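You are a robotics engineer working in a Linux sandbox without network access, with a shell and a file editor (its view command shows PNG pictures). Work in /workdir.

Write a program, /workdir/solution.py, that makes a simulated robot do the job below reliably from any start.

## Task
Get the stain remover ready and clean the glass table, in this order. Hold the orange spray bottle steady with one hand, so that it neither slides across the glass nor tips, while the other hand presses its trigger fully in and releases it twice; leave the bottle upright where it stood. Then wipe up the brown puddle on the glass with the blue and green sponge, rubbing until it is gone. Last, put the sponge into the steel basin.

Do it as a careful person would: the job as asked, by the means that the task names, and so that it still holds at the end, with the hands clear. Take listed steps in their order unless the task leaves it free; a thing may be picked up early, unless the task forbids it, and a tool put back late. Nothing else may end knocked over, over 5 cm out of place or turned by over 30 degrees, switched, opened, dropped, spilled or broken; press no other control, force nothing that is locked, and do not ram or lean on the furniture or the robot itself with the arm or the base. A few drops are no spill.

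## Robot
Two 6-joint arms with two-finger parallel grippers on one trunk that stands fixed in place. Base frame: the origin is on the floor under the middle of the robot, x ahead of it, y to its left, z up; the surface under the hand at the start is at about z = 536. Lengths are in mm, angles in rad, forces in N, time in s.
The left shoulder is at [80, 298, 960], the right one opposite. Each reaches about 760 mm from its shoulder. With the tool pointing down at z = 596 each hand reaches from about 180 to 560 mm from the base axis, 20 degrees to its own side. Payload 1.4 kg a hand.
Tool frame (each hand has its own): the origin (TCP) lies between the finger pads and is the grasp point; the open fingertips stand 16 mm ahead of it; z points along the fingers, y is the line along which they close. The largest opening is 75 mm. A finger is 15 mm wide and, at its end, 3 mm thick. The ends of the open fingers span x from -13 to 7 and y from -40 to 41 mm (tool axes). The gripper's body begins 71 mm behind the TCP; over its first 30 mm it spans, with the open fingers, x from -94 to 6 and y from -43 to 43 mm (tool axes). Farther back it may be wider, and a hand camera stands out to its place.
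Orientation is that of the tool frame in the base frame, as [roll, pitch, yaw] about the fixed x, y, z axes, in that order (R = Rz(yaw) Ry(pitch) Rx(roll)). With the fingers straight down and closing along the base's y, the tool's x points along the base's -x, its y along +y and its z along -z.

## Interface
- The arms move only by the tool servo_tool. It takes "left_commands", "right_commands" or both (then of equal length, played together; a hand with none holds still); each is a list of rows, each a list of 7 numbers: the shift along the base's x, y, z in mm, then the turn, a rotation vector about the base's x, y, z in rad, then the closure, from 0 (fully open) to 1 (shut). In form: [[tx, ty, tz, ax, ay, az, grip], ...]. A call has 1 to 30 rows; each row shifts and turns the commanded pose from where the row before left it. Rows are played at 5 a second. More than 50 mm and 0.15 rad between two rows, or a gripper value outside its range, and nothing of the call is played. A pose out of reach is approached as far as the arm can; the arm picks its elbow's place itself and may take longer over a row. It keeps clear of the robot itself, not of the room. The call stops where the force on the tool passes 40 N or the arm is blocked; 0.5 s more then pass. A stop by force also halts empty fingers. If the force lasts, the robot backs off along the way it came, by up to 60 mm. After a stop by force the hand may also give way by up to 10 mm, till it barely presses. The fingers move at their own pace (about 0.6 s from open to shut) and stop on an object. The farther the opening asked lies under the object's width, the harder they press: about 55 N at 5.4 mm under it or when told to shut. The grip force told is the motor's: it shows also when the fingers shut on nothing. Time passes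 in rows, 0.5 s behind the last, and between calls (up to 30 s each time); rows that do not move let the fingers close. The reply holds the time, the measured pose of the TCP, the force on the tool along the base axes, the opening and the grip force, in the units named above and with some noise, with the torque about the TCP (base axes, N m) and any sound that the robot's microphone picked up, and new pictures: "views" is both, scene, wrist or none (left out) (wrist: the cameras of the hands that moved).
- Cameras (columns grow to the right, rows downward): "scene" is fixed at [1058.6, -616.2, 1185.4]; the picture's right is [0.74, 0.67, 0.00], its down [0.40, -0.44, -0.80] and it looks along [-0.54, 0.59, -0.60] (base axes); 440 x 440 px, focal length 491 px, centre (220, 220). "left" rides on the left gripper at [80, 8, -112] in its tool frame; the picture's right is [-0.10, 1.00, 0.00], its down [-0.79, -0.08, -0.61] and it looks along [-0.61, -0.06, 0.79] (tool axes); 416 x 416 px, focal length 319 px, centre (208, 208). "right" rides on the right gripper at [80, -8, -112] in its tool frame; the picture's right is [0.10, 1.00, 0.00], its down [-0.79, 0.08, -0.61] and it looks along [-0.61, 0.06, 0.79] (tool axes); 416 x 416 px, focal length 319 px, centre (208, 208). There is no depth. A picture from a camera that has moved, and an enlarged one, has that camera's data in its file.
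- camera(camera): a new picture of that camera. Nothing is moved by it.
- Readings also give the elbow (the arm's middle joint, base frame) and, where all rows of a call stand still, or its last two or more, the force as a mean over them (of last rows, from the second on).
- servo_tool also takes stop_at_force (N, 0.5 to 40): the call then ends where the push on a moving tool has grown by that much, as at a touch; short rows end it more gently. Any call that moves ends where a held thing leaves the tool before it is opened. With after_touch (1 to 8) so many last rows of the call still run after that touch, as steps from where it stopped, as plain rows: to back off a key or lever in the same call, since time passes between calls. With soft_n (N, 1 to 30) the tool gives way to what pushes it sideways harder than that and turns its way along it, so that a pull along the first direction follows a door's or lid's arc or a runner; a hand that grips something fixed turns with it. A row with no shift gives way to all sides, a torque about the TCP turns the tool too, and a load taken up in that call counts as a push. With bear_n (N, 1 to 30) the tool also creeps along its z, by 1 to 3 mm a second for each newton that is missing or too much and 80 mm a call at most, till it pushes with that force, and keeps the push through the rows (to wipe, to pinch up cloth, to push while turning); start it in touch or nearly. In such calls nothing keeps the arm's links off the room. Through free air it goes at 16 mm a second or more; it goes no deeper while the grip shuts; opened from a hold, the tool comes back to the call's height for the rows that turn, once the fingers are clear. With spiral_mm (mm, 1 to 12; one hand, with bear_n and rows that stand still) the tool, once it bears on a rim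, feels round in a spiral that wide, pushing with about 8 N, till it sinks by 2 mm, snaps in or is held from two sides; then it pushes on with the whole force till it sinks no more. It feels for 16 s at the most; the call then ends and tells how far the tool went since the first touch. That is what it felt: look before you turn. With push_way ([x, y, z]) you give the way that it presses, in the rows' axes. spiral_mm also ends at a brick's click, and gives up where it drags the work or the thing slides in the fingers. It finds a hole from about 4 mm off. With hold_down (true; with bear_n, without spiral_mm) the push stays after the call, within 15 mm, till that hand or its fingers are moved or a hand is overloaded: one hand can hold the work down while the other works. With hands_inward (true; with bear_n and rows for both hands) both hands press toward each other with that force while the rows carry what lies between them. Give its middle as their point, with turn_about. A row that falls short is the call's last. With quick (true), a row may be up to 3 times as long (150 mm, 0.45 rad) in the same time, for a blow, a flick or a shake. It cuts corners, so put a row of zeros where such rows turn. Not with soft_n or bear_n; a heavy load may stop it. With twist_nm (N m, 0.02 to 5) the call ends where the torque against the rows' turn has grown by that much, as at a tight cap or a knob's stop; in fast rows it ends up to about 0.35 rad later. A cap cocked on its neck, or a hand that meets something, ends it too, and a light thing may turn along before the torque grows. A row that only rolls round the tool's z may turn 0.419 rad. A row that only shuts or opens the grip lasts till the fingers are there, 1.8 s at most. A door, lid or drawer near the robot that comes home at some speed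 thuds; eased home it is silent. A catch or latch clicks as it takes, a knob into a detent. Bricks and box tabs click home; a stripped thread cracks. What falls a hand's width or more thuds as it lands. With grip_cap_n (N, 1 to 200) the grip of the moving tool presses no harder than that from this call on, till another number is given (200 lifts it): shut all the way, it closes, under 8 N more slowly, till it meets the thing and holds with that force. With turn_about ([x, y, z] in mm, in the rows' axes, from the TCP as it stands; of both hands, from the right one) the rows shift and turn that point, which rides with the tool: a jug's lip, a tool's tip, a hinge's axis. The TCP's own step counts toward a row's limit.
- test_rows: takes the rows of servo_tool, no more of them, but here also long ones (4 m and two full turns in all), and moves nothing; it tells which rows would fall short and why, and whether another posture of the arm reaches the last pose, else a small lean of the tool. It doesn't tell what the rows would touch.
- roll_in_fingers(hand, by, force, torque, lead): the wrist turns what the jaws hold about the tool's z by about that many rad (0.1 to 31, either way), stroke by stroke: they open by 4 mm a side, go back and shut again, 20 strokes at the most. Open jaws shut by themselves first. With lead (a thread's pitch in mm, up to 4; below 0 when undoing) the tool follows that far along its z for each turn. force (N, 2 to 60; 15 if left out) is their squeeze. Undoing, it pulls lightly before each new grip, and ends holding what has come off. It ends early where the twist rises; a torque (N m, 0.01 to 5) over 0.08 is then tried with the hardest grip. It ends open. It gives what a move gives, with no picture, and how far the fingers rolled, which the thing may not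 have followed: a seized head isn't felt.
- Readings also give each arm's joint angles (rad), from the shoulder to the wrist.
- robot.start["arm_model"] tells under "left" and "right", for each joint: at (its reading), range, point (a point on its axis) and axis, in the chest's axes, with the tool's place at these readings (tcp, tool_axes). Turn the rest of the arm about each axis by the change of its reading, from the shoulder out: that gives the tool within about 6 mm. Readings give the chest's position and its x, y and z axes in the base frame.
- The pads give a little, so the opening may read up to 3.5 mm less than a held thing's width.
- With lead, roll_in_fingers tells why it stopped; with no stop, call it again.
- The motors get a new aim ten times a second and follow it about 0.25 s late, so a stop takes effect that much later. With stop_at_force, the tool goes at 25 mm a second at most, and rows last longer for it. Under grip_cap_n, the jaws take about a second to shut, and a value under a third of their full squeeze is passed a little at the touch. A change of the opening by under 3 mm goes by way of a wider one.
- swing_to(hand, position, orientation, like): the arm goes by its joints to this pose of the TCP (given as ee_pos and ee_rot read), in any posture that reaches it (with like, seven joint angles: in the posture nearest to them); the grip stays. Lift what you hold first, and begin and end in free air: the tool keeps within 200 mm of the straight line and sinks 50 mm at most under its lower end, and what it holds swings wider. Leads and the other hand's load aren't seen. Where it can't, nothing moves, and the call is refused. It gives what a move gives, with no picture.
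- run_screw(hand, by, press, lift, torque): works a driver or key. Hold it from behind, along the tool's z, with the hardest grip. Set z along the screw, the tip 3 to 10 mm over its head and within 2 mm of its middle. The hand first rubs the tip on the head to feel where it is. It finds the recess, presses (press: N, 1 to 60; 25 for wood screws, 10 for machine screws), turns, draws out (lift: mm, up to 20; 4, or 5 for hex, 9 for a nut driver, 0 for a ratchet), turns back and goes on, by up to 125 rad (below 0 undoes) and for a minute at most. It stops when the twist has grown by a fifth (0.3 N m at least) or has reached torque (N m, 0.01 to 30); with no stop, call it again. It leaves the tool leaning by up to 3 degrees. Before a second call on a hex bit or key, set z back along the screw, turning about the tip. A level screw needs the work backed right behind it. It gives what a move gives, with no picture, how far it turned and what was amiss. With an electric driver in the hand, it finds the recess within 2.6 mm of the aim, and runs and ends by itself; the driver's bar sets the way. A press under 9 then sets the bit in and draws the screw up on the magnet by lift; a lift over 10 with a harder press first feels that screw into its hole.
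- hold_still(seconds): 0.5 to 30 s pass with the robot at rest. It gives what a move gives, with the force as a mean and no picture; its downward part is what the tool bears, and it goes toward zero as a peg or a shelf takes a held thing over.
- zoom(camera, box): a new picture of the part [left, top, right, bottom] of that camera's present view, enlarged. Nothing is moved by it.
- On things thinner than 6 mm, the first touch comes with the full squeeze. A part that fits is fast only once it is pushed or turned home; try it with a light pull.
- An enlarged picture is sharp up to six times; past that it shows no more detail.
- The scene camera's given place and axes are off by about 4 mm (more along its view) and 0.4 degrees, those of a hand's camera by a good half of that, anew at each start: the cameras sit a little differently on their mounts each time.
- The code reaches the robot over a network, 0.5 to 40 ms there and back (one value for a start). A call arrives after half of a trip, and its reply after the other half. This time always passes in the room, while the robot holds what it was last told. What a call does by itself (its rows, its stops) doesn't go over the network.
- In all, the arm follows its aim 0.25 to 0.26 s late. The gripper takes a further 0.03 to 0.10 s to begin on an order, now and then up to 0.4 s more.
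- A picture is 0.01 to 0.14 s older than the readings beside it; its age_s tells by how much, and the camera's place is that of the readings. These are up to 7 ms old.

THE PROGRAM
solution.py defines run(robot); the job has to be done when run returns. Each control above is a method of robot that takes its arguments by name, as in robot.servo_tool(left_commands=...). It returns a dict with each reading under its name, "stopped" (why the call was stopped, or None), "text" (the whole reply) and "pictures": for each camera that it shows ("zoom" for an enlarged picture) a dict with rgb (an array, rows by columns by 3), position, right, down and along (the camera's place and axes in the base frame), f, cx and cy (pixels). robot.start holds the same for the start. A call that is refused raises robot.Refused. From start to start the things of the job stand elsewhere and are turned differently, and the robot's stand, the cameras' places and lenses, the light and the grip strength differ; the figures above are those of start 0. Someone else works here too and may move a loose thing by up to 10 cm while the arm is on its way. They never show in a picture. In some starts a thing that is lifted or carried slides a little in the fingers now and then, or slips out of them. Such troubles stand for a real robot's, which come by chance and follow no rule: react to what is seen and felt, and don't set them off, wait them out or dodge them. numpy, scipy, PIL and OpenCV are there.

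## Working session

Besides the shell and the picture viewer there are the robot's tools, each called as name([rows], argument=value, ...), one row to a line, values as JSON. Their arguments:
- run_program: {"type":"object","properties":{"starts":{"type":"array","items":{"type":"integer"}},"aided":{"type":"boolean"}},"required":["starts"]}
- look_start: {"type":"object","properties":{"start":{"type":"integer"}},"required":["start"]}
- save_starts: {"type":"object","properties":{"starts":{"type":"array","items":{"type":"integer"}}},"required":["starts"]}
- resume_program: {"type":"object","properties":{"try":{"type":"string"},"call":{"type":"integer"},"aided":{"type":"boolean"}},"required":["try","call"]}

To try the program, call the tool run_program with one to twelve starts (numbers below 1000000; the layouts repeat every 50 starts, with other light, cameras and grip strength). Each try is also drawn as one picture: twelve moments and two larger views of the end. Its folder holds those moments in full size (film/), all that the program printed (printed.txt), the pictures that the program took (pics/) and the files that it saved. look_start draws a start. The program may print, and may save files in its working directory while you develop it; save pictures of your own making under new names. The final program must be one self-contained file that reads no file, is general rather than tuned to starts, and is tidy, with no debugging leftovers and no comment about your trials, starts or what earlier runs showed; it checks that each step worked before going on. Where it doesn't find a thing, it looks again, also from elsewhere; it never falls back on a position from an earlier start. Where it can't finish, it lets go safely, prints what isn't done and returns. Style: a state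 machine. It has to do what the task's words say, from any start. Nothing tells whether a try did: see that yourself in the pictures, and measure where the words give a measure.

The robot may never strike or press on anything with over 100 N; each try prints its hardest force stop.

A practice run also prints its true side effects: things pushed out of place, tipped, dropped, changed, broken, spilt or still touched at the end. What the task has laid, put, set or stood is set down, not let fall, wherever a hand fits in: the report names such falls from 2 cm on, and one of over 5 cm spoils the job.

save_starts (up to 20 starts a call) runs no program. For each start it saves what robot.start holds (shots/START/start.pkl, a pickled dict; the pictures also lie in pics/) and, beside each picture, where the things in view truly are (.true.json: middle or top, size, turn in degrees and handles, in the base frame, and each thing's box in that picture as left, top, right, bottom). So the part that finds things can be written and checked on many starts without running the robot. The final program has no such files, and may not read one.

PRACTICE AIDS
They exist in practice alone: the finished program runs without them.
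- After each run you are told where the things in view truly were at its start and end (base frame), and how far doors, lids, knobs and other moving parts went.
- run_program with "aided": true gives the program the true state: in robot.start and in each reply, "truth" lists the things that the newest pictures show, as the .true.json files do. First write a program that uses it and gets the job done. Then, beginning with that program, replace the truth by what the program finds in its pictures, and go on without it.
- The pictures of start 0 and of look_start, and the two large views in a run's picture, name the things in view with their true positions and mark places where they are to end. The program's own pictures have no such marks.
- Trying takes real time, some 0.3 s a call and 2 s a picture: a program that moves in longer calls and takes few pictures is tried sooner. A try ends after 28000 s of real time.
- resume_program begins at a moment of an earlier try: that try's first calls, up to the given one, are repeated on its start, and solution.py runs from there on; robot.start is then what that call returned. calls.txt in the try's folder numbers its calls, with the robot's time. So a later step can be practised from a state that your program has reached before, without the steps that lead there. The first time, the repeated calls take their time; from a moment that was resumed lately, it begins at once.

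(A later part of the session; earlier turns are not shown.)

run_program(starts=[1007,1013,1010,1017,909,524,722,729,724,1068,418,810], aided=true)

```text
start 1007: the program ran to its end; ended at 95 s after 97 calls; force stops 0; side effects: sponge was laid on the spill, not wiped over it; picture: runs/085_start1007/film.png
truly, at the start (base frame, mm): small spray bottle middle [518.0, -47.0, 648.0], turned -125.0 degrees; small spray bottle trigger middle [536.0, -22.0, 716.0], turned to -0.0 degrees (shut 0.0, open 20.0); sponge middle [531.0, 223.0, 552.0]; steel basin middle [658.0, -276.0, 575.0], turned 48.0 degrees
truly, at the end (base frame, mm): small spray bottle middle [515.0, -47.0, 648.0], turned -124.0 degrees; small spray bottle trigger middle [532.0, -21.0, 716.0], turned to -0.0 degrees (shut 0.0, open 20.0); sponge middle [531.0, 223.0, 552.0]; steel basin middle [658.0, -276.0, 575.0], turned 48.0 degrees
truly, parts that move: small spray bottle trigger turns from 0 (shut) to 20 (open) degrees: -0 at the start, -0 to 20 on the way, -0 at the end
FORCE (-1,  8, 28,-10) m 6.2 59.1 47.8: | 13.0N 51.9 11.4 | 19.8N 46.9 20.0 | 25.9N 46.6 20.0 | 30.1N 46.6 20.0 | 40.1N 46.6 20.0 | 50.6N 46.5 20.0 [516.0, -45.0, 649.0] 1
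FORCE (-1,  8, 28,-10) m 6.2 59.1 47.8: | 24.8N 47.9 20.0 | 45.1N 46.8 20.0 [515.0, -46.0, 648.0] 0
Not done: the puddle is not gone; the sponge is not in the basin.

start 1013: the program ran to its end; ended at 101 s after 104 calls; force stops 0; side effects: sponge was laid on the spill, not wiped over it; picture: runs/085_start1013/film.png
truly, at the start (base frame, mm): small spray bottle middle [525.0, -83.0, 648.0], turned -33.0 degrees; small spray bottle trigger middle [499.0, -66.0, 716.0], turned to -0.0 degrees (shut 0.0, open 20.0); sponge middle [530.0, 329.0, 552.0]; steel basin middle [675.0, -295.0, 575.0], turned 59.0 degrees
truly, at the end (base frame, mm): small spray bottle middle [527.0, -83.0, 648.0], turned -34.0 degrees; small spray bottle trigger middle [501.0, -66.0, 716.0], turned to -0.0 degrees (shut 0.0, open 20.0); sponge middle [530.0, 329.0, 552.0]; steel basin middle [675.0, -295.0, 575.0], turned 59.0 degrees
truly, parts that move: small spray bottle trigger turns from 0 (shut) to 20 (open) degrees: -0 at the start, -0 to 20 on the way, -0 at the end
FORCE (-1,  4, 28,-10) m 6.6 58.9 47.7: | 10.6N 49.8 14.6 | 19.6N 46.0 20.0 | 29.5N 45.7 20.0 | 29.1N 45.7 20.0 | 49.0N 45.3 20.0 | 48.1N 45.3 20.0 [525.0, -83.0, 648.0] 0
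FORCE (-1,  4, 28,-10) m 6.6 58.9 47.7: | 24.4N 46.2 20.0 | 48.5N 46.0 20.0 [526.0, -82.0, 648.0] 0
Not done: the puddle is not gone; the sponge is not in the basin.

start 1010: the program ran to its end; ended at 92 s after 97 calls; force stops 0; side effects: sponge was laid on the spill, not wiped over it; picture: runs/085_start1010/film.png
truly, at the start (base frame, mm): small spray bottle middle [459.0, 33.0, 648.0], turned -138.0 degrees; small spray bottle trigger middle [482.0, 53.0, 716.0], turned to -0.0 degrees (shut 0.0, open 20.0); sponge middle [560.0, 197.0, 552.0]; steel basin middle [619.0, -243.0, 575.0], turned 119.0 degrees
truly, at the end (base frame, mm): small spray bottle middle [455.0, 33.0, 648.0], turned -136.0 degrees; small spray bottle trigger middle [478.0, 54.0, 716.0], turned to -0.0 degrees (shut 0.0, open 20.0); sponge middle [560.0, 197.0, 552.0]; steel basin middle [619.0, -243.0, 575.0], turned 119.0 degrees
truly, parts that move: small spray bottle trigger turns from 0 (shut) to 20 (open) degrees: -0 at the start, -0 to 20 on the way, -0 at the end
FORCE (-1, 12, 35,-10) m 2.9 53.1 40.8: | 14.6N 50.4 6.7 | 20.5N 42.6 20.0 | 28.1N 42.4 20.0 | 28.2N 42.4 20.0 | 45.9N 41.3 20.0 | 45.6N 41.2 20.0 [457.0, 36.0, 649.0] 1
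FORCE (-1, 12, 35,-10) m 2.9 53.1 40.8: | 29.7N 46.4 14.6 | 46.6N 43.2 20.0 [455.0, 36.0, 649.0] 1
Not done: the puddle is not gone; the sponge is not in the basin.

start 1017: the program ran to its end; ended at 105 s after 117 calls; force stops 0; side effects: sponge was laid on the spill, not wiped over it; picture: runs/085_start1017/film.png
truly, at the start (base frame, mm): small spray bottle middle [541.0, 5.0, 648.0], turned -124.0 degrees; small spray bottle trigger middle [559.0, 30.0, 716.0], turned to -0.0 degrees (shut 0.0, open 20.0); sponge middle [508.0, 403.0, 552.0]; steel basin middle [632.0, -209.0, 575.0], turned -54.0 degrees
truly, at the end (base frame, mm): small spray bottle middle [542.0, 2.0, 648.0], turned -125.0 degrees; small spray bottle trigger middle [559.0, 28.0, 716.0], turned to -0.0 degrees (shut 0.0, open 20.0); sponge middle [508.0, 403.0, 552.0]; steel basin middle [632.0, -209.0, 575.0], turned -54.0 degrees
truly, parts that move: small spray bottle trigger turns from 0 (shut) to 20 (open) degrees: -0 at the start, -0 to 20 on the way, -0 at the end
FORCE (-1, 12, 28,-10) m 4.7 58.6 46.5: | 10.3N 46.2 20.0 | 21.2N 45.6 20.0 | 26.2N 45.7 20.0 | 34.0N 35.4 20.0 | 33.9N 35.4 20.0 | 55.8N 35.2 20.0 [541.0, 5.0, 648.0] 0
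FORCE (-1, 12, 28,-10) m 4.7 58.6 46.5: | 27.4N 45.7 20.0 | 55.6N 35.5 20.0 [541.0, 4.0, 648.0] 0
Not done: the puddle is not gone; the sponge is not in the basin.

start 909: the program ran to its end; ended at 103 s after 113 calls; force stops 0; side effects: sponge was laid on the spill, not wiped over it; picture: runs/085_start909/film.png
truly, at the start (base frame, mm): small spray bottle middle [597.0, 39.0, 648.0], turned 55.0 degrees; small spray bottle trigger middle [579.0, 14.0, 716.0], turned to -0.0 degrees (shut 0.0, open 20.0); sponge middle [482.0, 255.0, 552.0]; steel basin middle [467.0, -302.0, 575.0], turned -13.0 degrees
truly, at the end (base frame, mm): small spray bottle middle [598.0, 41.0, 648.0], turned 55.0 degrees; small spray bottle trigger middle [580.0, 16.0, 716.0], turned to -0.0 degrees (shut 0.0, open 20.0); sponge middle [482.0, 255.0, 552.0]; steel basin middle [467.0, -302.0, 575.0], turned -13.0 degrees
truly, parts that move: small spray bottle trigger turns from 0 (shut) to 20 (open) degrees: -0 at the start, -0 to 20 on the way, -0 at the end
FORCE (-1,  8, 21,-10) m 6.4 60.5 48.7: | 14.8N 47.4 20.0 | 19.4N 47.3 20.0 | 29.0N 46.8 20.0 | 29.0N 46.8 20.0 | 49.3N 46.9 20.0 | 49.4N 46.9 20.0 [597.0, 39.0, 648.0] 0
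FORCE (-1,  8, 21,-10) m 6.4 60.5 48.7: | 29.5N 48.1 20.0 | 49.5N 48.0 20.0 [597.0, 40.0, 648.0] 0
Not done: the puddle is not gone; the sponge is not in the basin.

start 524: the program ran to its end; ended at 293 s after 326 calls; force stops 0; side effects: sponge was laid on the spill, not wiped over it; picture: runs/085_start524/film.png
truly, at the start (base frame, mm): small spray bottle middle [449.0, -118.0, 648.0], turned -81.0 degrees; small spray bottle trigger middle [444.0, -88.0, 716.0], turned to -0.0 degrees (shut 0.0, open 20.0); sponge middle [540.0, 151.0, 552.0]; steel basin middle [659.0, -270.0, 575.0], turned -125.0 degrees
truly, at the end (base frame, mm): small spray bottle middle [449.0, -117.0, 648.0], turned -81.0 degrees; small spray bottle trigger middle [444.0, -87.0, 716.0], turned to -0.0 degrees (shut 0.0, open 20.0); sponge middle [540.0, 151.0, 552.0]; steel basin middle [659.0, -270.0, 575.0], turned -125.0 degrees
truly, parts that move: small spray bottle trigger turns from 0 (shut) to 20 (open) degrees: -0 at the start, -0 to 20 on the way, -0 at the end
Setback while reaching for the trigger: the left arm has no free route
Setback while reaching for the trigger: the left arm has no free route
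Setback while reaching for the trigger: the right hand stays 5 mm off its grasp
FORCE (+1, 24, -7, -0) m 6.1 62.4 49.8: | 15.6N 48.0 20.0 | 22.6N 48.1 20.0 | 27.7N 47.9 20.0 | 34.2N 47.8 20.0 | 33.7N 47.8 20.0 | 56.7N 47.5 20.0 [449.0, -118.0, 648.0] 0
FORCE (+1, 24, -7, -0) m 6.1 62.4 49.8: | 24.8N 48.2 20.0 | 55.4N 47.9 20.0 [449.0, -117.0, 648.0] 0
Not done: the puddle is not gone; the sponge is not in the basin.

start 722: the program ran to its end; ended at 117 s after 118 calls; force stops 0; side effects: sponge was laid on the spill, not wiped over it; picture: runs/085_start722/film.png
truly, at the start (base frame, mm): small spray bottle middle [562.0, 96.0, 648.0], turned 57.0 degrees; small spray bottle trigger middle [545.0, 71.0, 716.0], turned to -0.0 degrees (shut 0.0, open 20.0); sponge middle [455.0, 252.0, 552.0]; steel basin middle [535.0, -279.0, 575.0], turned 144.0 degrees
truly, at the end (base frame, mm): small spray bottle middle [561.0, 97.0, 648.0], turned 56.0 degrees; small spray bottle trigger middle [544.0, 72.0, 716.0], turned to -0.0 degrees (shut 0.0, open 20.0); sponge middle [455.0, 252.0, 552.0]; steel basin middle [535.0, -279.0, 575.0], turned 144.0 degrees
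truly, parts that move: small spray bottle trigger turns from 0 (shut) to 20 (open) degrees: -0 at the start, -0 to 20 on the way, -0 at the end
Setback while taking hold of the bottle: the hands have to change roles
FORCE (-1,  8, 28,-10) m 6.2 59.1 47.8: | 11.3N 50.7 14.8 | 20.4N 47.2 20.0 | 25.4N 46.9 20.0 | 30.9N 47.0 20.0 | 41.6N 46.8 20.0 | 51.4N 46.7 20.0 [562.0, 96.0, 648.0] 0
FORCE (-1,  8, 28,-10) m 6.2 59.1 47.8: | 23.9N 46.9 20.0 | 50.6N 46.3 20.0 [561.0, 97.0, 648.0] 0
Not done: the puddle is not gone; the sponge is not in the basin.

start 729: the program ran to its end; ended at 111 s after 112 calls; force stops 0; side effects: sponge was laid on the spill, not wiped over it; picture: runs/085_start729/film.png
truly, at the start (base frame, mm): small spray bottle middle [580.0, -32.0, 648.0], turned -27.0 degrees; sponge middle [506.0, 186.0, 552.0]; steel basin middle [465.0, -240.0, 575.0], turned 178.0 degrees
truly, at the end (base frame, mm): small spray bottle middle [580.0, -31.0, 648.0], turned -28.0 degrees; small spray bottle trigger middle [553.0, -16.0, 716.0], turned to -0.0 degrees (shut 0.0, open 20.0); sponge middle [506.0, 186.0, 552.0]; steel basin middle [465.0, -240.0, 575.0], turned 178.0 degrees
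truly, parts that move: small spray bottle trigger turns from 0 (shut) to 20 (open) degrees: -0 at the start, -0 to 20 on the way, -0 at the end
FORCE (-1,  0, 35,-10) m 7.3 56.6 46.1: | 14.1N 50.5 8.3 | 19.6N 48.5 12.0 | 24.3N 47.0 15.4 | 26.5N 46.0 17.0 | 39.5N 44.6 20.0 | 50.1N 44.4 20.0 [580.0, -33.0, 649.0] 0
FORCE (-1,  0, 35,-10) m 7.3 56.6 46.1: | 24.6N 46.3 16.9 | 50.8N 44.7 20.0 [581.0, -32.0, 649.0] 1
Not done: the puddle is not gone; the sponge is not in the basin.

start 724: the program ran to its end; ended at 405 s after 481 calls; force stops 0; side effects: sponge was laid on the spill, not wiped over it; picture: runs/085_start724/film.png
truly, at the start (base frame, mm): small spray bottle middle [449.0, -118.0, 648.0], turned -81.0 degrees; small spray bottle trigger middle [444.0, -88.0, 716.0], turned to -0.0 degrees (shut 0.0, open 20.0); sponge middle [540.0, 151.0, 552.0]; steel basin middle [659.0, -270.0, 575.0], turned -125.0 degrees
truly, at the end (base frame, mm): small spray bottle middle [446.0, -116.0, 648.0], turned -81.0 degrees; small spray bottle trigger middle [441.0, -86.0, 716.0], turned to -0.0 degrees (shut 0.0, open 20.0); sponge middle [540.0, 151.0, 552.0]; steel basin middle [659.0, -270.0, 575.0], turned -125.0 degrees
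truly, parts that move: small spray bottle trigger turns from 0 (shut) to 20 (open) degrees: -0 at the start, -0 to 20 on the way, -0 at the end
Setback while taking hold of the bottle: the right hand does not see the orange thing where it was
Setback while reaching for the trigger: the right arm has no free route
Setback while reaching for the trigger: the right arm has no free route
Setback while reaching for the trigger: the right arm has no free route
Setback while reaching for the trigger: the right hand stays 18 mm off its grasp
FORCE (+1, 32, -7,  0) m 4.7 62.4 49.8: | 14.5N 49.3 20.0 | 21.1N 48.5 20.0 | 28.0N 48.4 20.0 | 33.6N 48.3 20.0 | 44.2N 48.1 20.0 | 54.0N 47.4 20.0 [448.0, -119.0, 648.0] 0
FORCE (+1, 32, -7,  0) m 4.7 62.4 49.8: | 27.2N 49.1 20.0 | 53.3N 48.4 20.0 [447.0, -116.0, 648.0] 0
Not done: the puddle is not gone; the sponge is not in the basin.

start 1068: the program ran to its end; ended at 146 s after 155 calls; force stops 0; side effects: sponge was laid on the spill, not wiped over it; picture: runs/085_start1068/film.png
truly, at the start (base frame, mm): small spray bottle middle [444.0, -39.0, 648.0], turned 78.0 degrees; small spray bottle trigger middle [438.0, -69.0, 716.0], turned to -0.0 degrees (shut 0.0, open 20.0); sponge middle [508.0, 146.0, 552.0]; steel basin middle [494.0, -320.0, 575.0], turned 72.0 degrees
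truly, at the end (base frame, mm): small spray bottle middle [444.0, -40.0, 648.0], turned 78.0 degrees; small spray bottle trigger middle [438.0, -70.0, 716.0], turned to -0.0 degrees (shut 0.0, open 20.0); sponge middle [508.0, 146.0, 552.0]; steel basin middle [494.0, -320.0, 575.0], turned 72.0 degrees
truly, parts that move: small spray bottle trigger turns from 0 (shut) to 20 (open) degrees: -0 at the start, -0 to 20 on the way, -0 at the end
Setback while reaching for the trigger: the left arm has no free route
FORCE (+1, 16,-21, -0) m 4.5 61.1 49.3: | 14.1N 51.1 16.9 | 20.5N 48.7 20.0 | 27.0N 48.6 20.0 | 32.3N 48.6 20.0 | 42.0N 48.4 20.0 | 53.7N 48.5 20.0 [446.0, -39.0, 648.0] 0
FORCE (+1, 16,-21, -0) m 4.5 61.1 49.3: | 26.6N 49.1 20.0 | 52.2N 48.6 20.0 [445.0, -40.0, 648.0] 0
Not done: the puddle is not gone; the sponge is not in the basin.

start 418: the program ran to its end; ended at 97 s after 95 calls; force stops 0; side effects: sponge was laid on the spill, not wiped over it; picture: runs/085_start418/film.png
truly, at the start (base frame, mm): small spray bottle middle [444.0, -39.0, 648.0], turned 78.0 degrees; small spray bottle trigger middle [438.0, -69.0, 716.0], turned to -0.0 degrees (shut 0.0, open 20.0); sponge middle [508.0, 146.0, 552.0]; steel basin middle [494.0, -320.0, 575.0], turned 72.0 degrees
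truly, at the end (base frame, mm): small spray bottle middle [446.0, -38.0, 648.0], turned 77.0 degrees; small spray bottle trigger middle [439.0, -68.0, 716.0], turned to -0.0 degrees (shut 0.0, open 20.0); sponge middle [508.0, 146.0, 552.0]; steel basin middle [494.0, -320.0, 575.0], turned 72.0 degrees
truly, parts that move: small spray bottle trigger turns from 0 (shut) to 20 (open) degrees: -0 at the start, -0 to 20 on the way, -0 at the end
FORCE (+1, 24, 35, 10) m 6.8 57.6 49.2: | 15.6N 54.5 5.2 | 19.6N 52.7 9.8 | 25.3N 50.4 16.4 | 30.2N 49.4 20.0 | 42.5N 49.2 20.0 | 53.6N 48.9 20.0 [444.0, -37.0, 648.0] 0
FORCE (+1, 24, 35, 10) m 6.8 57.6 49.2: | 24.5N 51.5 11.9 | 53.7N 48.5 20.0 [444.0, -38.0, 648.0] 0
Not done: the puddle is not gone; the sponge is not in the basin.

start 810: the program ran to its end; ended at 102 s after 109 calls; force stops 0; side effects: sponge was laid on the spill, not wiped over it; picture: runs/085_start810/film.png
truly, at the start (base frame, mm): small spray bottle middle [459.0, 33.0, 648.0], turned -138.0 degrees; small spray bottle trigger middle [482.0, 53.0, 716.0], turned to -0.0 degrees (shut 0.0, open 20.0); sponge middle [560.0, 197.0, 552.0]; steel basin middle [619.0, -243.0, 575.0], turned 119.0 degrees
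truly, at the end (base frame, mm): small spray bottle middle [457.0, 32.0, 648.0], turned -137.0 degrees; small spray bottle trigger middle [479.0, 53.0, 716.0], turned to -0.0 degrees (shut 0.0, open 20.0); sponge middle [560.0, 197.0, 552.0]; steel basin middle [619.0, -243.0, 575.0], turned 119.0 degrees
truly, parts that move: small spray bottle trigger turns from 0 (shut) to 20 (open) degrees: -0 at the start, -0 to 20 on the way, -0 at the end
FORCE (-1, 12, 28,-10) m 4.7 58.6 46.5: | 11.0N 50.7 14.1 | 22.1N 47.0 20.0 | 29.3N 46.8 20.0 | 29.3N 46.8 20.0 | 48.8N 46.7 20.0 | 48.9N 46.7 20.0 [458.0, 34.0, 648.0] 0
FORCE (-1, 12, 28,-10) m 4.7 58.6 46.5: | 29.6N 46.5 20.0 | 47.9N 45.7 20.0 [457.0, 33.0, 648.0] 0
Not done: the puddle is not gone; the sponge is not in the basin.
```

```bash
cd /workdir; cut -c1-230 runs/085_start724/log.txt | head -150
```

```text
[0] t=0 survey
     [8] fit orange 224 scene [ 439.5 -132.1] 0.86
     [9] rim [ 654. -276.] 0.75
     [10] rim [ 652. -276.] 0.73
     [12] fit blue-green 32 scene [532.3 145.6] 0.99
     [12] fit blue-green 62 scene [560.6 134.6] 0.56
    bottle [ 439.5 -132.1] err[-10.8  -5.9] -1d basin [ 652. -276.] err[-7. -6.] 0d sponge [532.3 145.6] err[-7.7 -5.4] 1d B[449.0, -118.0, 648.0] -81.0 0
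[12] t=6 aim
     [17] fit orange 224 scene [ 439.6 -132.1] 0.86
     [18] see left orange [0.91, 0.91] c0.88 d[ 1.3 -9.6 -2.3] r[-1.3  1.3 -1.5] rel[ -6.2  55.7 185.5] sh[0. 0. 0.] tw[0. 0. 0.]
     [22] fit orange 224 scene [ 439.6 -132.1] 0.86
     [23] see right orange [0.65, 0.66] c0.60 d[-7.7 -2.3  1.9] r[-0.2  5.6  2.9] rel[-59.8 -12.2 335.8] sh[0. 0. 0.] tw[0. 0. 0.]
[23] t=29 take_hold
     home right [ 17.9   0.  216. ] z [-0.17, -0.0, -0.98]  room0.49 gap13
     [26] see right orange [0.48, 0.49] c0.43 d[-0.1 -4.1  2.3] r[-0.7  0.2 -0.5] rel[ 30.3   2.  268.1] sh[-13.3  -0.    1. ] tw[ 0.2 -5.6 -2.9]
    bottle [ 439.5 -132.1] err[-10.8  -5.9] -1d basin [ 652. -276.] err[-7. -6.] 0d sponge [532.3 145.6] err[-7.7 -5.4] 1d B[449.0, -118.0, 648.0] -81.0 0 holder right 74.9 0.1
Setback while taking hold of the bottle: the right hand does not see the orange thing where it was
     [28] fit orange 224 scene [ 439.9 -132.2] 0.86
     [28] rim [ 654. -276.] 0.79
     [29] rim [ 654. -276.] 0.74
[38] t=51 survey
     [40] fit orange 224 scene [ 439.5 -132.1] 0.86
     [41] rim [ 654. -276.] 0.75
     [42] rim [ 652. -276.] 0.73
     [44] fit blue-green 32 scene [532.3 145.6] 0.99
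     [44] fit blue-green 62 scene [560.6 134.6] 0.56
    bottle [ 439.5 -132.1] err[-10.8  -5.9] -0d basin [ 652. -276.] err[-7. -6.] 0d sponge [532.3 145.6] err[-7.7 -5.4] 0d B[449.0, -118.0, 648.0] -81.0 0
[44] t=51 aim
     [48] fit orange 224 scene [ 439.8 -132.3] 0.00
     [49] fit orange 224 scene [390.7 510. ] 0.00
     [50] fit orange 224 scene [ 439.5 -132.3] 0.00
     [51] fit orange 224 scene [ 439.8 -132.4] 0.00
     [52] fit orange 224 scene [391.8 510.9] 0.00
     [53] see right orange [0.8, 0.8] c0.69 d[ 3.8 -5.4 -1.2] r[-4.3 -0.2 -1.7] rel[ 58.9  78.4 121.7] sh[-13.3  -0.    1. ] tw[ 0.2 -5.6 -2.9]
     [57] fit orange 224 scene [ 440.  -132.4] 0.00
     [58] fit orange 224 scene [390.9 509.4] 0.00
     [59] fit orange 224 scene [ 439.7 -132.4] 0.00
     [60] fit orange 224 scene [391.9 510.2] 0.00
     [61] fit orange 224 scene [420.5 498.1] 0.00
     [62] see left orange [0.79, 0.79] c0.84 d[ 13.2 -15.    2.6] r[-1.4 -2.5 -1.4] rel[124.7   6.4 288.3] sh[-1.8  7.4  0.8] tw[ 1.3 -1.3  1.5]
[62] t=65 take_hold
     home left [ 19.5   0.  215.5] z [-0.5, -0.0, -0.87]  room0.30 gap44
     [65] see left orange [0.92, 0.92] c0.91 d[3.1 2.9 7.9] r[-1.2 -2.1  0.2] rel[ 44.   -0.3 253.4] sh[-12.   18.4   2.5] tw[2.8 1.2 2.8]
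     [69] see left orange [0.92] c0.90 d[0.1 0.7 1.6] r[-0.1 -0.3 -0.1] rel[ 37.4  -1.2 249. ] sh[-12.   18.4   2.5] tw[2.8 1.2 2.8]
     [74] see left orange [0.92] c0.92 d[-1.5  4.5  2. ] r[ 0.  -0.1 -0.4] rel[ 14.4  -1.1 214.8] sh[-12.   18.4   2.5] tw[2.8 1.2 2.8]
     [77] see left orange [0.93] c0.92 d[1.3 0.1 1.1] r[-0.  -0.1 -0.4] rel[ 19.4   2.6 214.1] sh[-12.   18.4   2.5] tw[2.8 1.2 2.8]
     [81] see left orange [0.94] c0.92 d[-0.8  1.1 -0.5] r[-0.   0.   0.1] rel[ 18.6   0.9 215.8] sh[-12.   18.4   2.5] tw[2.8 1.2 2.8]
     miss [-0.9 -0.9  0.2] [ 0.1 -0.  -0.2]
    bottle [ 439.5 -132.1] err[-9.8 -5.9] -0d basin [ 652. -276.] err[-7. -6.] 0d sponge [532.3 145.6] err[-7.7 -5.4] 0d B[448.0, -118.0, 648.0] -81.0 0 holder left 23.7 47.2
[84] t=85 reach_trigger
     [85] see right orange [0.8, 0.8] c0.67 d[-0.8 -0.1  0.3] r[-0.  -0.3 -0.4] rel[ 58.3  78.1 121.5] sh[-18.5   5.2   6. ] tw[ 4.6 -5.3 -1.5]
   ! text 86 test_rows right hand would fall short: row 3 (row 3: the arm would meet the other arm; short by 12.0 mm and 0.0 rad; no clear posture reaches the last pose from here; it does with the tool turned by [0.105, 0.209, 0.1
   ! text 87 test_rows right hand would fall short: row 3 (row 3: the arm would meet the other arm; short by 10.0 mm and 0.0 rad; no clear posture reaches the last pose from here; it does with the tool turned by [0.122, 0.227, 0.0
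   ! text 89 test_rows right hand would fall short: row 9, 10, 11, 12, 13, 14, 15, 16, 17 (row 9: the arm would meet the other arm; short by 4.0 mm and 0.105 rad; another posture of the arm reaches the last pose)
   ! text 90 test_rows right hand would fall short: row 9, 10, 11, 12, 13, 14, 15, 16, 17 (row 9: the arm would meet the other arm; short by 4.0 mm and 0.105 rad; another posture of the arm reaches the last pose)
   ! text 91 test_rows right hand would fall short: row 9, 10, 11, 12, 13, 14, 15, 16, 17 (row 9: the arm would meet the other arm; short by 4.0 mm and 0.105 rad; another posture of the arm reaches the last pose)
   ! text 92 test_rows right hand would fall short: row 9, 10, 11, 12, 13, 14, 15, 16, 17 (row 9: the arm would meet the other arm; short by 4.0 mm and 0.105 rad; another posture of the arm reaches the last pose)
   ! text 93 test_rows right hand would fall short: row 9, 10, 11, 12, 13, 14, 15, 16, 17 (row 9: the arm would meet the other arm; short by 4.0 mm and 0.105 rad; another posture of the arm reaches the last pose)
   ! text 94 test_rows right hand would fall short: row 9, 10, 11, 12, 13, 14, 15, 16, 17 (row 9: the arm would meet the other arm; short by 4.0 mm and 0.105 rad; another posture of the arm reaches the last pose)
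    B[448.0, -118.0, 648.0] -81.0 0
Setback while reaching for the trigger: the right arm has no free route
     [96] fit orange 224 scene [ 439.1 -132.4] 0.00
     [97] fit orange 224 scene [390.3 509.9] 0.00
     [98] fit orange 224 scene [ 439.  -132.4] 0.00
     [99] fit orange 224 scene [406.9 493.6] 0.00
     [100] fit orange 224 scene [779.1 216.4] 0.00
     [100] rim [ 654. -276.] 0.75
     [101] rim [ 652. -276.] 0.72
   ! swing moved 102 4.2
[110] t=108 survey
     [112] fit orange 224 scene [ 439.3 -132.1] 0.85
     [113] rim [ 654. -276.] 0.75
     [114] rim [ 652. -276.] 0.73
     [116] fit blue-green 32 scene [532.3 145.6] 0.99
     [116] fit blue-green 62 scene [560.6 134.6] 0.56
    bottle [ 439.3 -132.1] err[-11.   -5.9] -0d basin [ 652. -276.] err[-7. -6.] 0d sponge [532.3 145.6] err[-7.7 -5.4] 0d B[449.0, -118.0, 648.0] -81.0 0
[116] t=108 aim
     [120] fit orange 224 scene [ 439.3 -132.4] 0.00
     [121] fit orange 224 scene [390.8 509.4] 0.00
     [122] fit orange 224 scene [ 439.3 -132.4] 0.00
     [123] fit orange 224 scene [400.9 516.2] 0.00
     [124] fit orange 224 scene [417.8 500.6] 0.00
     [125] see right orange [0.8, 0.8] c0.68 d[0.2 1.  0.7] r[0.1 0.3 0.2] rel[ 50.7  73.3 114.4] sh[-18.2   4.7   6.3] tw[ 4.6 -4.9 -1.1]
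     [129] fit orange 224 scene [ 439.3 -132.4] 0.00
     [130] fit orange 224 scene [392.6 509.5] 0.00
     [131] fit orange 224 scene [ 439.6 -132.5] 0.00
     [132] fit orange 224 scene [ 439.2 -132.3] 0.00
     [133] fit orange 224 scene [417.2 501.4] 0.00
     [134] see left orange [0.8, 0.8] c0.84 d[ -4.8  -4.1 -11.7] r[0.8 2.1 0.6] rel[108.4  -3.  292.2] sh[-11.5   7.4  -8.8] tw[4.2 3.7 3.5]
[134] t=121 take_hold
     home left [ 19.5   0.  215.5] z [-0.5, -0.0, -0.87]  room0.36 gap41
     [137] see left orange [0.95, 0.93] c0.92 d[ 6.7 -0.   5.9] r[-0.9 -1.8  0.1] rel[ 48.4   4.3 255.1] sh[-10.8  13.8   0.9] tw[3.3 1.6 2.9]
     [139] see left orange [0.92] c0.90 d[-2.  -0.   1.1] r[ 0.  -0.1  0.3] rel[ 39.2  -2.8 250.1] sh[-10.8  13.8   0.9] tw[3.3 1.6 2.9]
     [143] see left orange [0.94] c0.92 d[-1.6  3.3  2.9] r[-0.2 -0.2 -0.6] rel[ 15.3  -2.2 212.4] sh[-10.8  13.8   0.9] tw[3.3 1.6 2.9]
     [146] see left orange [0.94] c0.92 d[0.7 0.4 1.3] r[ 0.1 -0.2 -0.5] rel[ 19.3   0.8 214.3] sh[-10.8  13.8   0.9] tw[3.3 1.6 2.9]
     miss [ 0.4 -0.8  1.2] [0.2 0.2 0.8]
    bottle [ 439.3 -132.1] err[-10.   -5.9] -0d basin [ 652. -276.] err[-7. -6.] 0d sponge [532.3 145.6] err[-7.7 -5.4] 0d B[448.0, -118.0, 648.0] -81.0 0 holder left 24.1 47.3
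[149] t=137 reach_trigger
     [150] see right orange [0.81, 0.8] c0.68 d[-0.  -0.4  0.5] r[ 0.  -0.  -0.2] rel[ 51.3  73.4 114.1] sh[-18.1   4.    5.1] tw[ 4.5 -5.2 -1.2]
   ! text 151 test_rows right hand would fall short: row 3 (row 3: the arm would meet the other arm; short by 12.0 mm and 0.0 rad; no clear posture reaches the last pose from here; it does with the tool turned by [0.105, 0.192, 0.
   ! text 152 test_rows right hand would fall short: row 3 (row 3: the arm would meet the other arm; short by 9.0 mm and 0.0 rad; no clear posture reaches the last pose from here; it does with the tool turned by [0.122, 0.227, 0.0
   ! text 154 test_rows right hand would fall short: row 22, 23, 25, 26, 27, 28, 29 (row 22: the arm would meet the other arm; short by 76.0 mm and 0.209 rad; another posture of the arm reaches the last pose)
   ! text 155 test_rows right hand would fall short: row 22, 23, 25, 26, 27, 28, 29 (row 22: the arm would meet the other arm; short by 76.0 mm and 0.209 rad; another posture of the arm reaches the last pose)
   ! text 156 test_rows right hand would fall short: row 17, 18, 20, 21, 22, 23, 24 (row 17: the arm would meet the other arm; short by 75.0 mm and 0.209 rad; another posture of the arm reaches the last pose)
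   ! text 157 test_rows right hand would fall short: row 22, 23, 25, 26, 27, 28, 29 (row 22: the arm would meet the other arm; short by 76.0 mm and 0.209 rad; another posture of the arm reaches the last pose)
   ! text 158 test_rows right hand would fall short: row 17, 18, 20, 21, 22, 23, 24 (row 17: the arm would meet the other arm; short by 75.0 mm and 0.209 rad; another posture of the arm reaches the last pose)
   ! text 159 test_rows right hand would fall short: row 22, 23, 25, 26, 27, 28, 29 (row 22: the arm would meet the other arm; short by 76.0 mm and 0.209 rad; another posture of the arm reaches the last pose)
    B[448.0, -118.0, 648.0] -81.0 0
Setback while reaching for the trigger: the right arm has no free route
     [161] fit orange 224 scene [ 439.  -132.4] 0.00
     [162] fit orange 224 scene [390.9 509.9] 0.00
     [163] fit orange 224 scene [ 439.4 -132.5] 0.00
     [164] fit orange 224 scene [ 439.  -132.3] 0.00
     [165] fit orange 224 scene [390.9 510.4] 0.00
     [165] rim [ 654. -276.] 0.76
     [166] rim [ 652. -276.] 0.72
[175] t=158 survey
     [177] fit orange 224 scene [ 439.1 -132.1] 0.85
     [178] rim [ 654. -276.] 0.75
     [179] rim [ 652. -276.] 0.73
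     [181] fit blue-green 32 scene [532.2 145.6] 0.99
     [181] fit blue-green 62 scene [560.6 134.6] 0.56
    bottle [ 439.1 -132.1] err[-11.2  -5.9] -0d basin [ 652. -276.] err[-7. -6.] 0d sponge [532.2 145.6] err[-7.8 -5.4] 0d B[449.0, -118.0, 648.0] -81.0 0
[181] t=158 aim
     [185] fit orange 224 scene [ 439.3 -132.3] 0.00
     [186] fit orange 224 scene [390.8 509.8] 0.00
     [187] fit orange 224 scene [ 439.3 -132.3] 0.00
     [188] fit orange 224 scene [ 439.3 -132.3] 0.00
     [189] fit orange 224 scene [390.7 510.3] 0.00
     [190] see right orange [0.8, 0.8] c0.69 d[ 0.2 -0.1  0. ] r[-0.1  0.1  0.1] rel[ 52.1  72.3 115.7] sh[-18.3   4.    4.7] tw[ 4.5 -5.2 -1. ]
     [194] fit orange 224 scene [ 439.4 -132.3] 0.00
     [195] fit orange 224 scene [391.1 509.2] 0.00
     [196] fit orange 224 scene [ 439.1 -132.2] 0.00
     [197] fit orange 224 scene [ 439.3 -132.3] 0.00
     [198] fit orange 224 scene [391.3 510.2] 0.00
     [199] see left orange [0.8, 0.8] c0.84 d[ -4.9  -2.  -13.2] r[1.1 2.4 1. ] rel[107.9  -2.5 292.7] sh[-12.3   9.   -9.7] tw[4.3 3.9 3.6]
[199] t=171 take_hold
     home left [ 19.5   0.  215.5] z [-0.5, -0.0, -0.87]  room0.36 gap40
     [202] see left orange [0.94, 0.93] c0.91 d[4.2 1.9 6.1] r[-0.3 -1.4  0.1] rel[ 45.    2.  256.5] sh[-11.6  13.9   1. ] tw[3.2 1.5 2.6]
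     [205] see left orange [0.92] c0.91 d[-0.1 -0.9  2.1] r[-0.1 -0.5  0.2] rel[ 40.8  -2.1 247.3] sh[-11.6  13.9   1. ] tw[3.2 1.5 2.6]
     [209] see left orange [0.92] c0.91 d[-1.8  2.7  1.4] r[-0.4  0.  -0.5] rel[ 16.9  -2.2 213.7] sh[-11.6  13.9   1. ] tw[3.2 1.5 2.6]
     [215] see left orange [0.94] c0.92 d[1.2 0.7 1.4] r[-0.2 -0.2 -0.2] rel[ 18.    0.7 215.2] sh[-11.6  13.9   1. ] tw[3.2 1.5 2.6]
     miss [-1.2 -0.7  0.9] [0.1 0.1 0.3]
    bottle [ 439.1 -132.1] err[-10.2  -5.9] -0d basin [ 652. -276.] err[-7. -6.] 0d sponge [532.2 145.6] err[-7.8 -5.4] 0d B[448.0, -118.0, 648.0] -81.0 0 holder left 23.9 46.6
[218] t=191 reach_trigger
     [219] see right orange [0.8, 0.8] c0.68 d[-0.7  0.4 -0.2] r[ 0.1 -0.1  0.4] rel[ 53.   71.5 115.5] sh[-18.4   4.3   4.7] tw[ 4.6 -5.2 -1.1]
   ! text 220 test_rows right hand would fall short: row 3 (row 3: the arm would meet the other arm; short by 11.0 mm and 0.0 rad; no clear posture reaches the last pose from here; it does with the tool turned by [0.105, 0.209, 0.
   ! text 221 test_rows right hand would fall short: row 3 (row 3: the arm would meet the other arm; short by 6.0 mm and 0.0 rad; no clear posture reaches the last pose from here; it does with the tool turned by [0.122, 0.227, 0.0
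   ! text 223 test_rows right hand would fall short: row 3, 4, 5, 6, 7, 8, 9, 10, 11, 12, 13, 14 (row 3: the arm would meet the other arm; short by 2.0 mm and 0.052 rad; another posture of the arm reaches the last pose)
   ! text 224 test_rows right hand would fall short: row 3, 4, 5, 6, 7, 8, 9, 10, 11, 12, 13, 14 (row 3: the arm would meet the other arm; short by 2.0 mm and 0.052 rad; another posture of the arm reaches the last pose)
```

```bash
cd /workdir; cat src/20_arm.py
```

```text
# --------------------------------------------------------------------------- arm model

JOINTS = [0, 1, 3, 4, 5, 6]
OPEN = 75.0


def hand_balls(opening, side):
    """Balls (x, y, z, radius) that cover a hand, in its tool frame; the first four are the fingertips."""
    finger = [(1, 2, 10, 7), (-4, 3, -4, 11), (-4, 6, -26, 12), (-26, 6, -28, 12),
              (-8, 14, -55, 17), (-42, 14, -56, 17), (-78, 14, -62, 17)]
    balls = [(x, s * (opening / 2 + y), z, r) for x, y, z, r in finger for s in (-1, 1)]
    balls += [(x, y, -82, 20) for x in (-12, -44, -76) for y in (-25, 25)]
    balls += [(-44, 0, -115, 32), (-82, 0, -104, 18), (-44, 0, -160, 35),
              (15, 0, -128, 10), (48, 4 * side, -127, 12), (85, 8 * side, -126, 19)]
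    return np.array(balls, float)


class Arm:
    """Closed-form kinematics of one arm: base yaw, three pitch joints, wrist yaw and roll."""

    UPPER, FORE, FORE_BEND = 264.0, 252.2, np.arctan2(60, 245)
    SHOULDER, LINK, WRIST = 20.0, 74.0, np.array([-44.0, 0.0, -166.3])
    STEADY_SPAN = UPPER + FORE - 3
    STIFFNESS = np.array([80, 80, 80, 10, 10, 10]) * 1000.0
    HOUSING = np.array([(-70, 0, 0, 35), (-66, 0, -18, 33), (-35, 0, -4, 39), (0, 0, -36, 36)], float)

    def __init__(self, start, name):
        model = start["arm_model"][name]
        self.side = 1 if name == "left" else -1
        self.low, self.high = np.array(model["range"])[JOINTS].T
        self.root = np.array(start["chest position"]) + [*model["point"][0][:2], 0.0]

    def solve(self, tool):
        """The joint angles for a tool pose, and the room (rad) left to the limits and to a stretched, unsteady arm."""
        x, z = tool[:3, 0], tool[:3, 2]
        wrist = apply(tool, self.WRIST) - self.root
        azimuth = np.arctan2(wrist[1], wrist[0])
        out = np.array([np.cos(azimuth), np.sin(azimuth), 0.0])
        pitch = np.arctan2(-z[2], z @ out)
        yaw = np.arcsin(np.clip(z[1] * out[0] - z[0] * out[1], -1, 1))
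        reach = np.hypot(wrist[0], wrist[1]) - self.SHOULDER - self.LINK * np.cos(pitch)
        rise = wrist[2] + self.LINK * np.sin(pitch)
        span = np.hypot(reach, rise)
        a, b = self.UPPER, self.FORE
        shoulder = np.pi / 2 - np.arctan2(rise, reach) - np.arccos(
            np.clip((a * a + span * span - b * b) / (2 * a * span), -1, 1))
        elbow = self.FORE_BEND + np.arccos(np.clip((span * span - a * a - b * b) / (2 * a * b), -1, 1))
        under = -np.sin(pitch) * out - np.cos(pitch) * UP
        roll = np.arctan2(np.cross(under, x) @ z, under @ x)
        q = np.array([-self.side * azimuth, shoulder, elbow, pitch - shoulder - elbow + np.pi / 2,
                      np.pi / 2 + self.side * yaw, -self.side * roll])
        room = min((q - self.low).min(), (self.high - q).min(), (self.STEADY_SPAN - span) / 100, 1.45 - abs(yaw))
        return q, room

    def nearest(self, tool):
        """The joint angles for a tool pose, which may lean a little at the edge of the reach; else None."""
        q, room = self.solve(tool)
        if room > 0.04:
            return q

        def misfit(trial):
            reached = self.tool(trial)
            return np.concatenate([reached[:3, 3] - tool[:3, 3], 40 * turn_between(reached, tool)])

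        low, high = self.low + 0.04, self.high - 0.04
        low[2] = self.FORE_BEND + 0.3
        fit = least_squares(misfit, np.clip(q, low, high), bounds=(low, high))
        return fit.x if np.linalg.norm(fit.fun) < 10 else None

    def chain(self, q):
        """The tool pose, the pose of the wrist's housing, and shoulder, elbow, forearm corner and bend as points."""
        azimuth = -self.side * q[0]
        out = np.array([np.cos(azimuth), np.sin(azimuth), 0.0])
        left = np.array([-out[1], out[0], 0.0])

        def along(pitch):
            return np.cos(pitch) * out - np.sin(pitch) * UP

        fore = q[1] + q[2] - np.pi / 2
        pitch, yaw, roll = fore + q[3], self.side * (q[4] - np.pi / 2), -self.side * q[5]
        shoulder = self.root + self.SHOULDER * out
        elbow = shoulder + self.UPPER * along(q[1] - np.pi / 2)
        bend = elbow + self.FORE * along(fore - self.FORE_BEND)
        wrist = bend + self.LINK * along(pitch)
        z, under = np.cos(yaw) * along(pitch) + np.sin(yaw) * left, along(pitch + np.pi / 2)
        axes = tool_axes(z, np.cos(roll) * under + np.sin(roll) * np.cross(z, under))
        housing, corner = pose(tool_axes(along(pitch), under), wrist), bend - 200 * along(fore)
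        return pose(axes, wrist - axes @ self.WRIST), housing, (shoulder, elbow, corner, bend)

    def tool(self, q):
        return self.chain(q)[0]

    def slack(self, q):
        """How far (rad) friction lets each joint trail its aim; at the shoulder that grows with the reach."""
        reach = np.linalg.norm((apply(self.tool(q), self.WRIST) - self.root)[:2])
        return np.array([3.0, 3.6 + 0.0225 * reach, 6.5, 3.3, 3.0, 5.0]) / 1000

    def bearing(self, q, point, force):
        """The aims with which the soft joints, held at these angles, push straight down over the point."""
        local, step = apply(np.linalg.inv(self.tool(q)), point), 1e-4
        levers = np.array([apply(self.tool(q + step * joint), local)[2] - point[2] for joint in np.eye(6)]) / step
        return np.clip(q - force * levers / self.STIFFNESS, self.low, self.high)

    def inward(self, place):
        """The level direction from this place toward the shoulder."""
        way = (self.root - place[:3, 3]) * [1, 1, 0]
        return way / np.linalg.norm(way)

    def balls(self, q, opening=OPEN, load=None):
        """Balls that cover the hand, what it holds (given in the tool frame) and the links."""
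        tool, housing, (shoulder, elbow, corner, bend) = self.chain(q)
        hand = hand_balls(opening, self.side)
        if load is not None:
            hand = np.vstack([hand, load])
        links = [(*bend, 46), (*elbow, 52)]
        links += [(*(bend + s * (corner - bend)), 40) for s in (0.25, 0.5, 0.75, 1.0)]
        links += [(*(elbow + s * (shoulder - elbow)), 48) for s in (0.25, 0.5)]
        return np.vstack([placed(tool, hand), placed(housing, self.HOUSING), links])


def placed(transform, balls):
    return np.column_stack([apply(transform, balls[:, :3]), balls[:, 3]])


def gaps(balls, obstacles):
    """How far each obstacle ball is from the nearest of these balls."""
    return (cdist(balls[:, :3], obstacles[:, :3]) - balls[:, None, 3]).min(0) - obstacles[:, 3]


def clearances(balls, obstacles):
    """The room to each obstacle ball, and then to the table, its sides and the robot's chest and column."""
    centres, radii = balls[:, :3], balls[:, 3]
    table = centres[:, 2] - TABLE_Z
    sides = 560 - np.abs(centres[:, 1])
    chest = np.linalg.norm(np.maximum(np.abs(centres - (20, 0, 838)) - (150, 430, 38), 0), axis=1)
    column = np.hypot(centres[:, 0], centres[:, 1]) - 85
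    return np.concatenate([gaps(balls, obstacles), [(room - radii).min() for room in (table, sides, chest, column)]])


def unblocked(eye, points, balls):
    """Which points show from the eye past these balls."""
    rays, centres = points - eye, balls[:, :3] - eye
    outside = np.linalg.norm(centres, axis=1) > balls[:, 3] + 5
    shares = np.clip(rays @ centres.T / (rays ** 2).sum(1)[:, None], 0, 1)
    misses = np.linalg.norm(shares[..., None] * rays[:, None] - centres, axis=2)
    return ~((misses < balls[:, 3]) & outside).any(1)


def plan_routes(arm, begin, end, clearance, margin=25.0):
    """Routes from begin to end, each as joint angles in small steps, along which `clearance(q)` keeps the margin.

    An obstacle that is nearer than the margin to an end of the route may be that near close to this end.
    """
    def leg(first, second):
        steps = int(np.abs(second - first).max() / 0.04) + 1
        return [first + (second - first) * k / steps for k in range(1, steps + 1)]

    ends = [(arm.tool(q), clearance(q)) for q in (begin, end)]

    def is_clear(q):
        tool = arm.tool(q)
        needed = np.min([room - 2 + 0.15 * distance(tool, at) for at, room in ends], axis=0)
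        return (clearance(q) >= np.minimum(needed, margin)).all()

    def near(tool, height, inwards):
        for inward in inwards:
            q, room = arm.solve(shifted(tool, height * UP + inward * arm.inward(tool)))
            if room > 0.05:
                return [q]
        return []

    def over(*heights):
        return [q for (at, _), height in zip(ends, heights) if height for q in near(at, height, (0, 40, 80))]

    def grow(tree, target):
        """Extends the nearest branch toward the target as far as that is clear, and gives the branch."""
        branch = min(tree, key=lambda stops: np.linalg.norm(stops[-1] - target))
        steps = list(itertools.takewhile(is_clear, leg(branch[-1], target)))
        tree += [[*branch, q] for q in steps[::-4]]
        return [*branch, *steps[-1:]]

    def shortened(stops):
        """The fewest of these stops, without the first and the last, that keep the route clear."""
        reach = next(k for k in range(len(stops) - 1, 0, -1) if k == 1 or all(map(is_clear, leg(stops[0], stops[k]))))
        return [] if reach == len(stops) - 1 else [stops[reach], *shortened(stops[reach:])]

    def detours():
        yield from (over(*heights) for heights in ((0, 0), (0, 60), (60, 0), (60, 60)))
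        for inward, height, shares in itertools.product((50, -50, 100, -100, 150, 200, 250), (0, 50),
                                                        ([0.5], [0.25, 0.75], [0.1, 0.5, 0.9])):
            yield [q for s in shares for q in near(arm.tool(begin + s * (end - begin)), height, [inward])]
        yield from (over(*heights) for heights in ((0, 130), (130, 0), (130, 130), (220, 220), (300, 300)))
        chance, trees = np.random.default_rng(0), ([[begin]], [[end]])
        for attempt in range(1500):
            target = begin + chance.uniform(-0.1, 1.1) * (end - begin) + chance.normal(0, 0.2 + attempt % 500 / 1200, 6)
            if arm.solve(arm.tool(target))[1] > 0.1 and (np.clip(target, arm.low, arm.high) == target).all():
                first = grow(trees[attempt % 2], target)
                second = grow(trees[1 - attempt % 2], first[-1])
                if np.allclose(first[-1], second[-1]):
                    yield shortened(second + first[-2::-1] if attempt % 2 else first + second[-2::-1])

    for stops in detours():
        path = [q for a, b in itertools.pairwise([begin, *stops, end]) for q in leg(a, b)]
        if all(map(is_clear, [*stops, *path[::2], *path[1::2]])):
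            yield path
```

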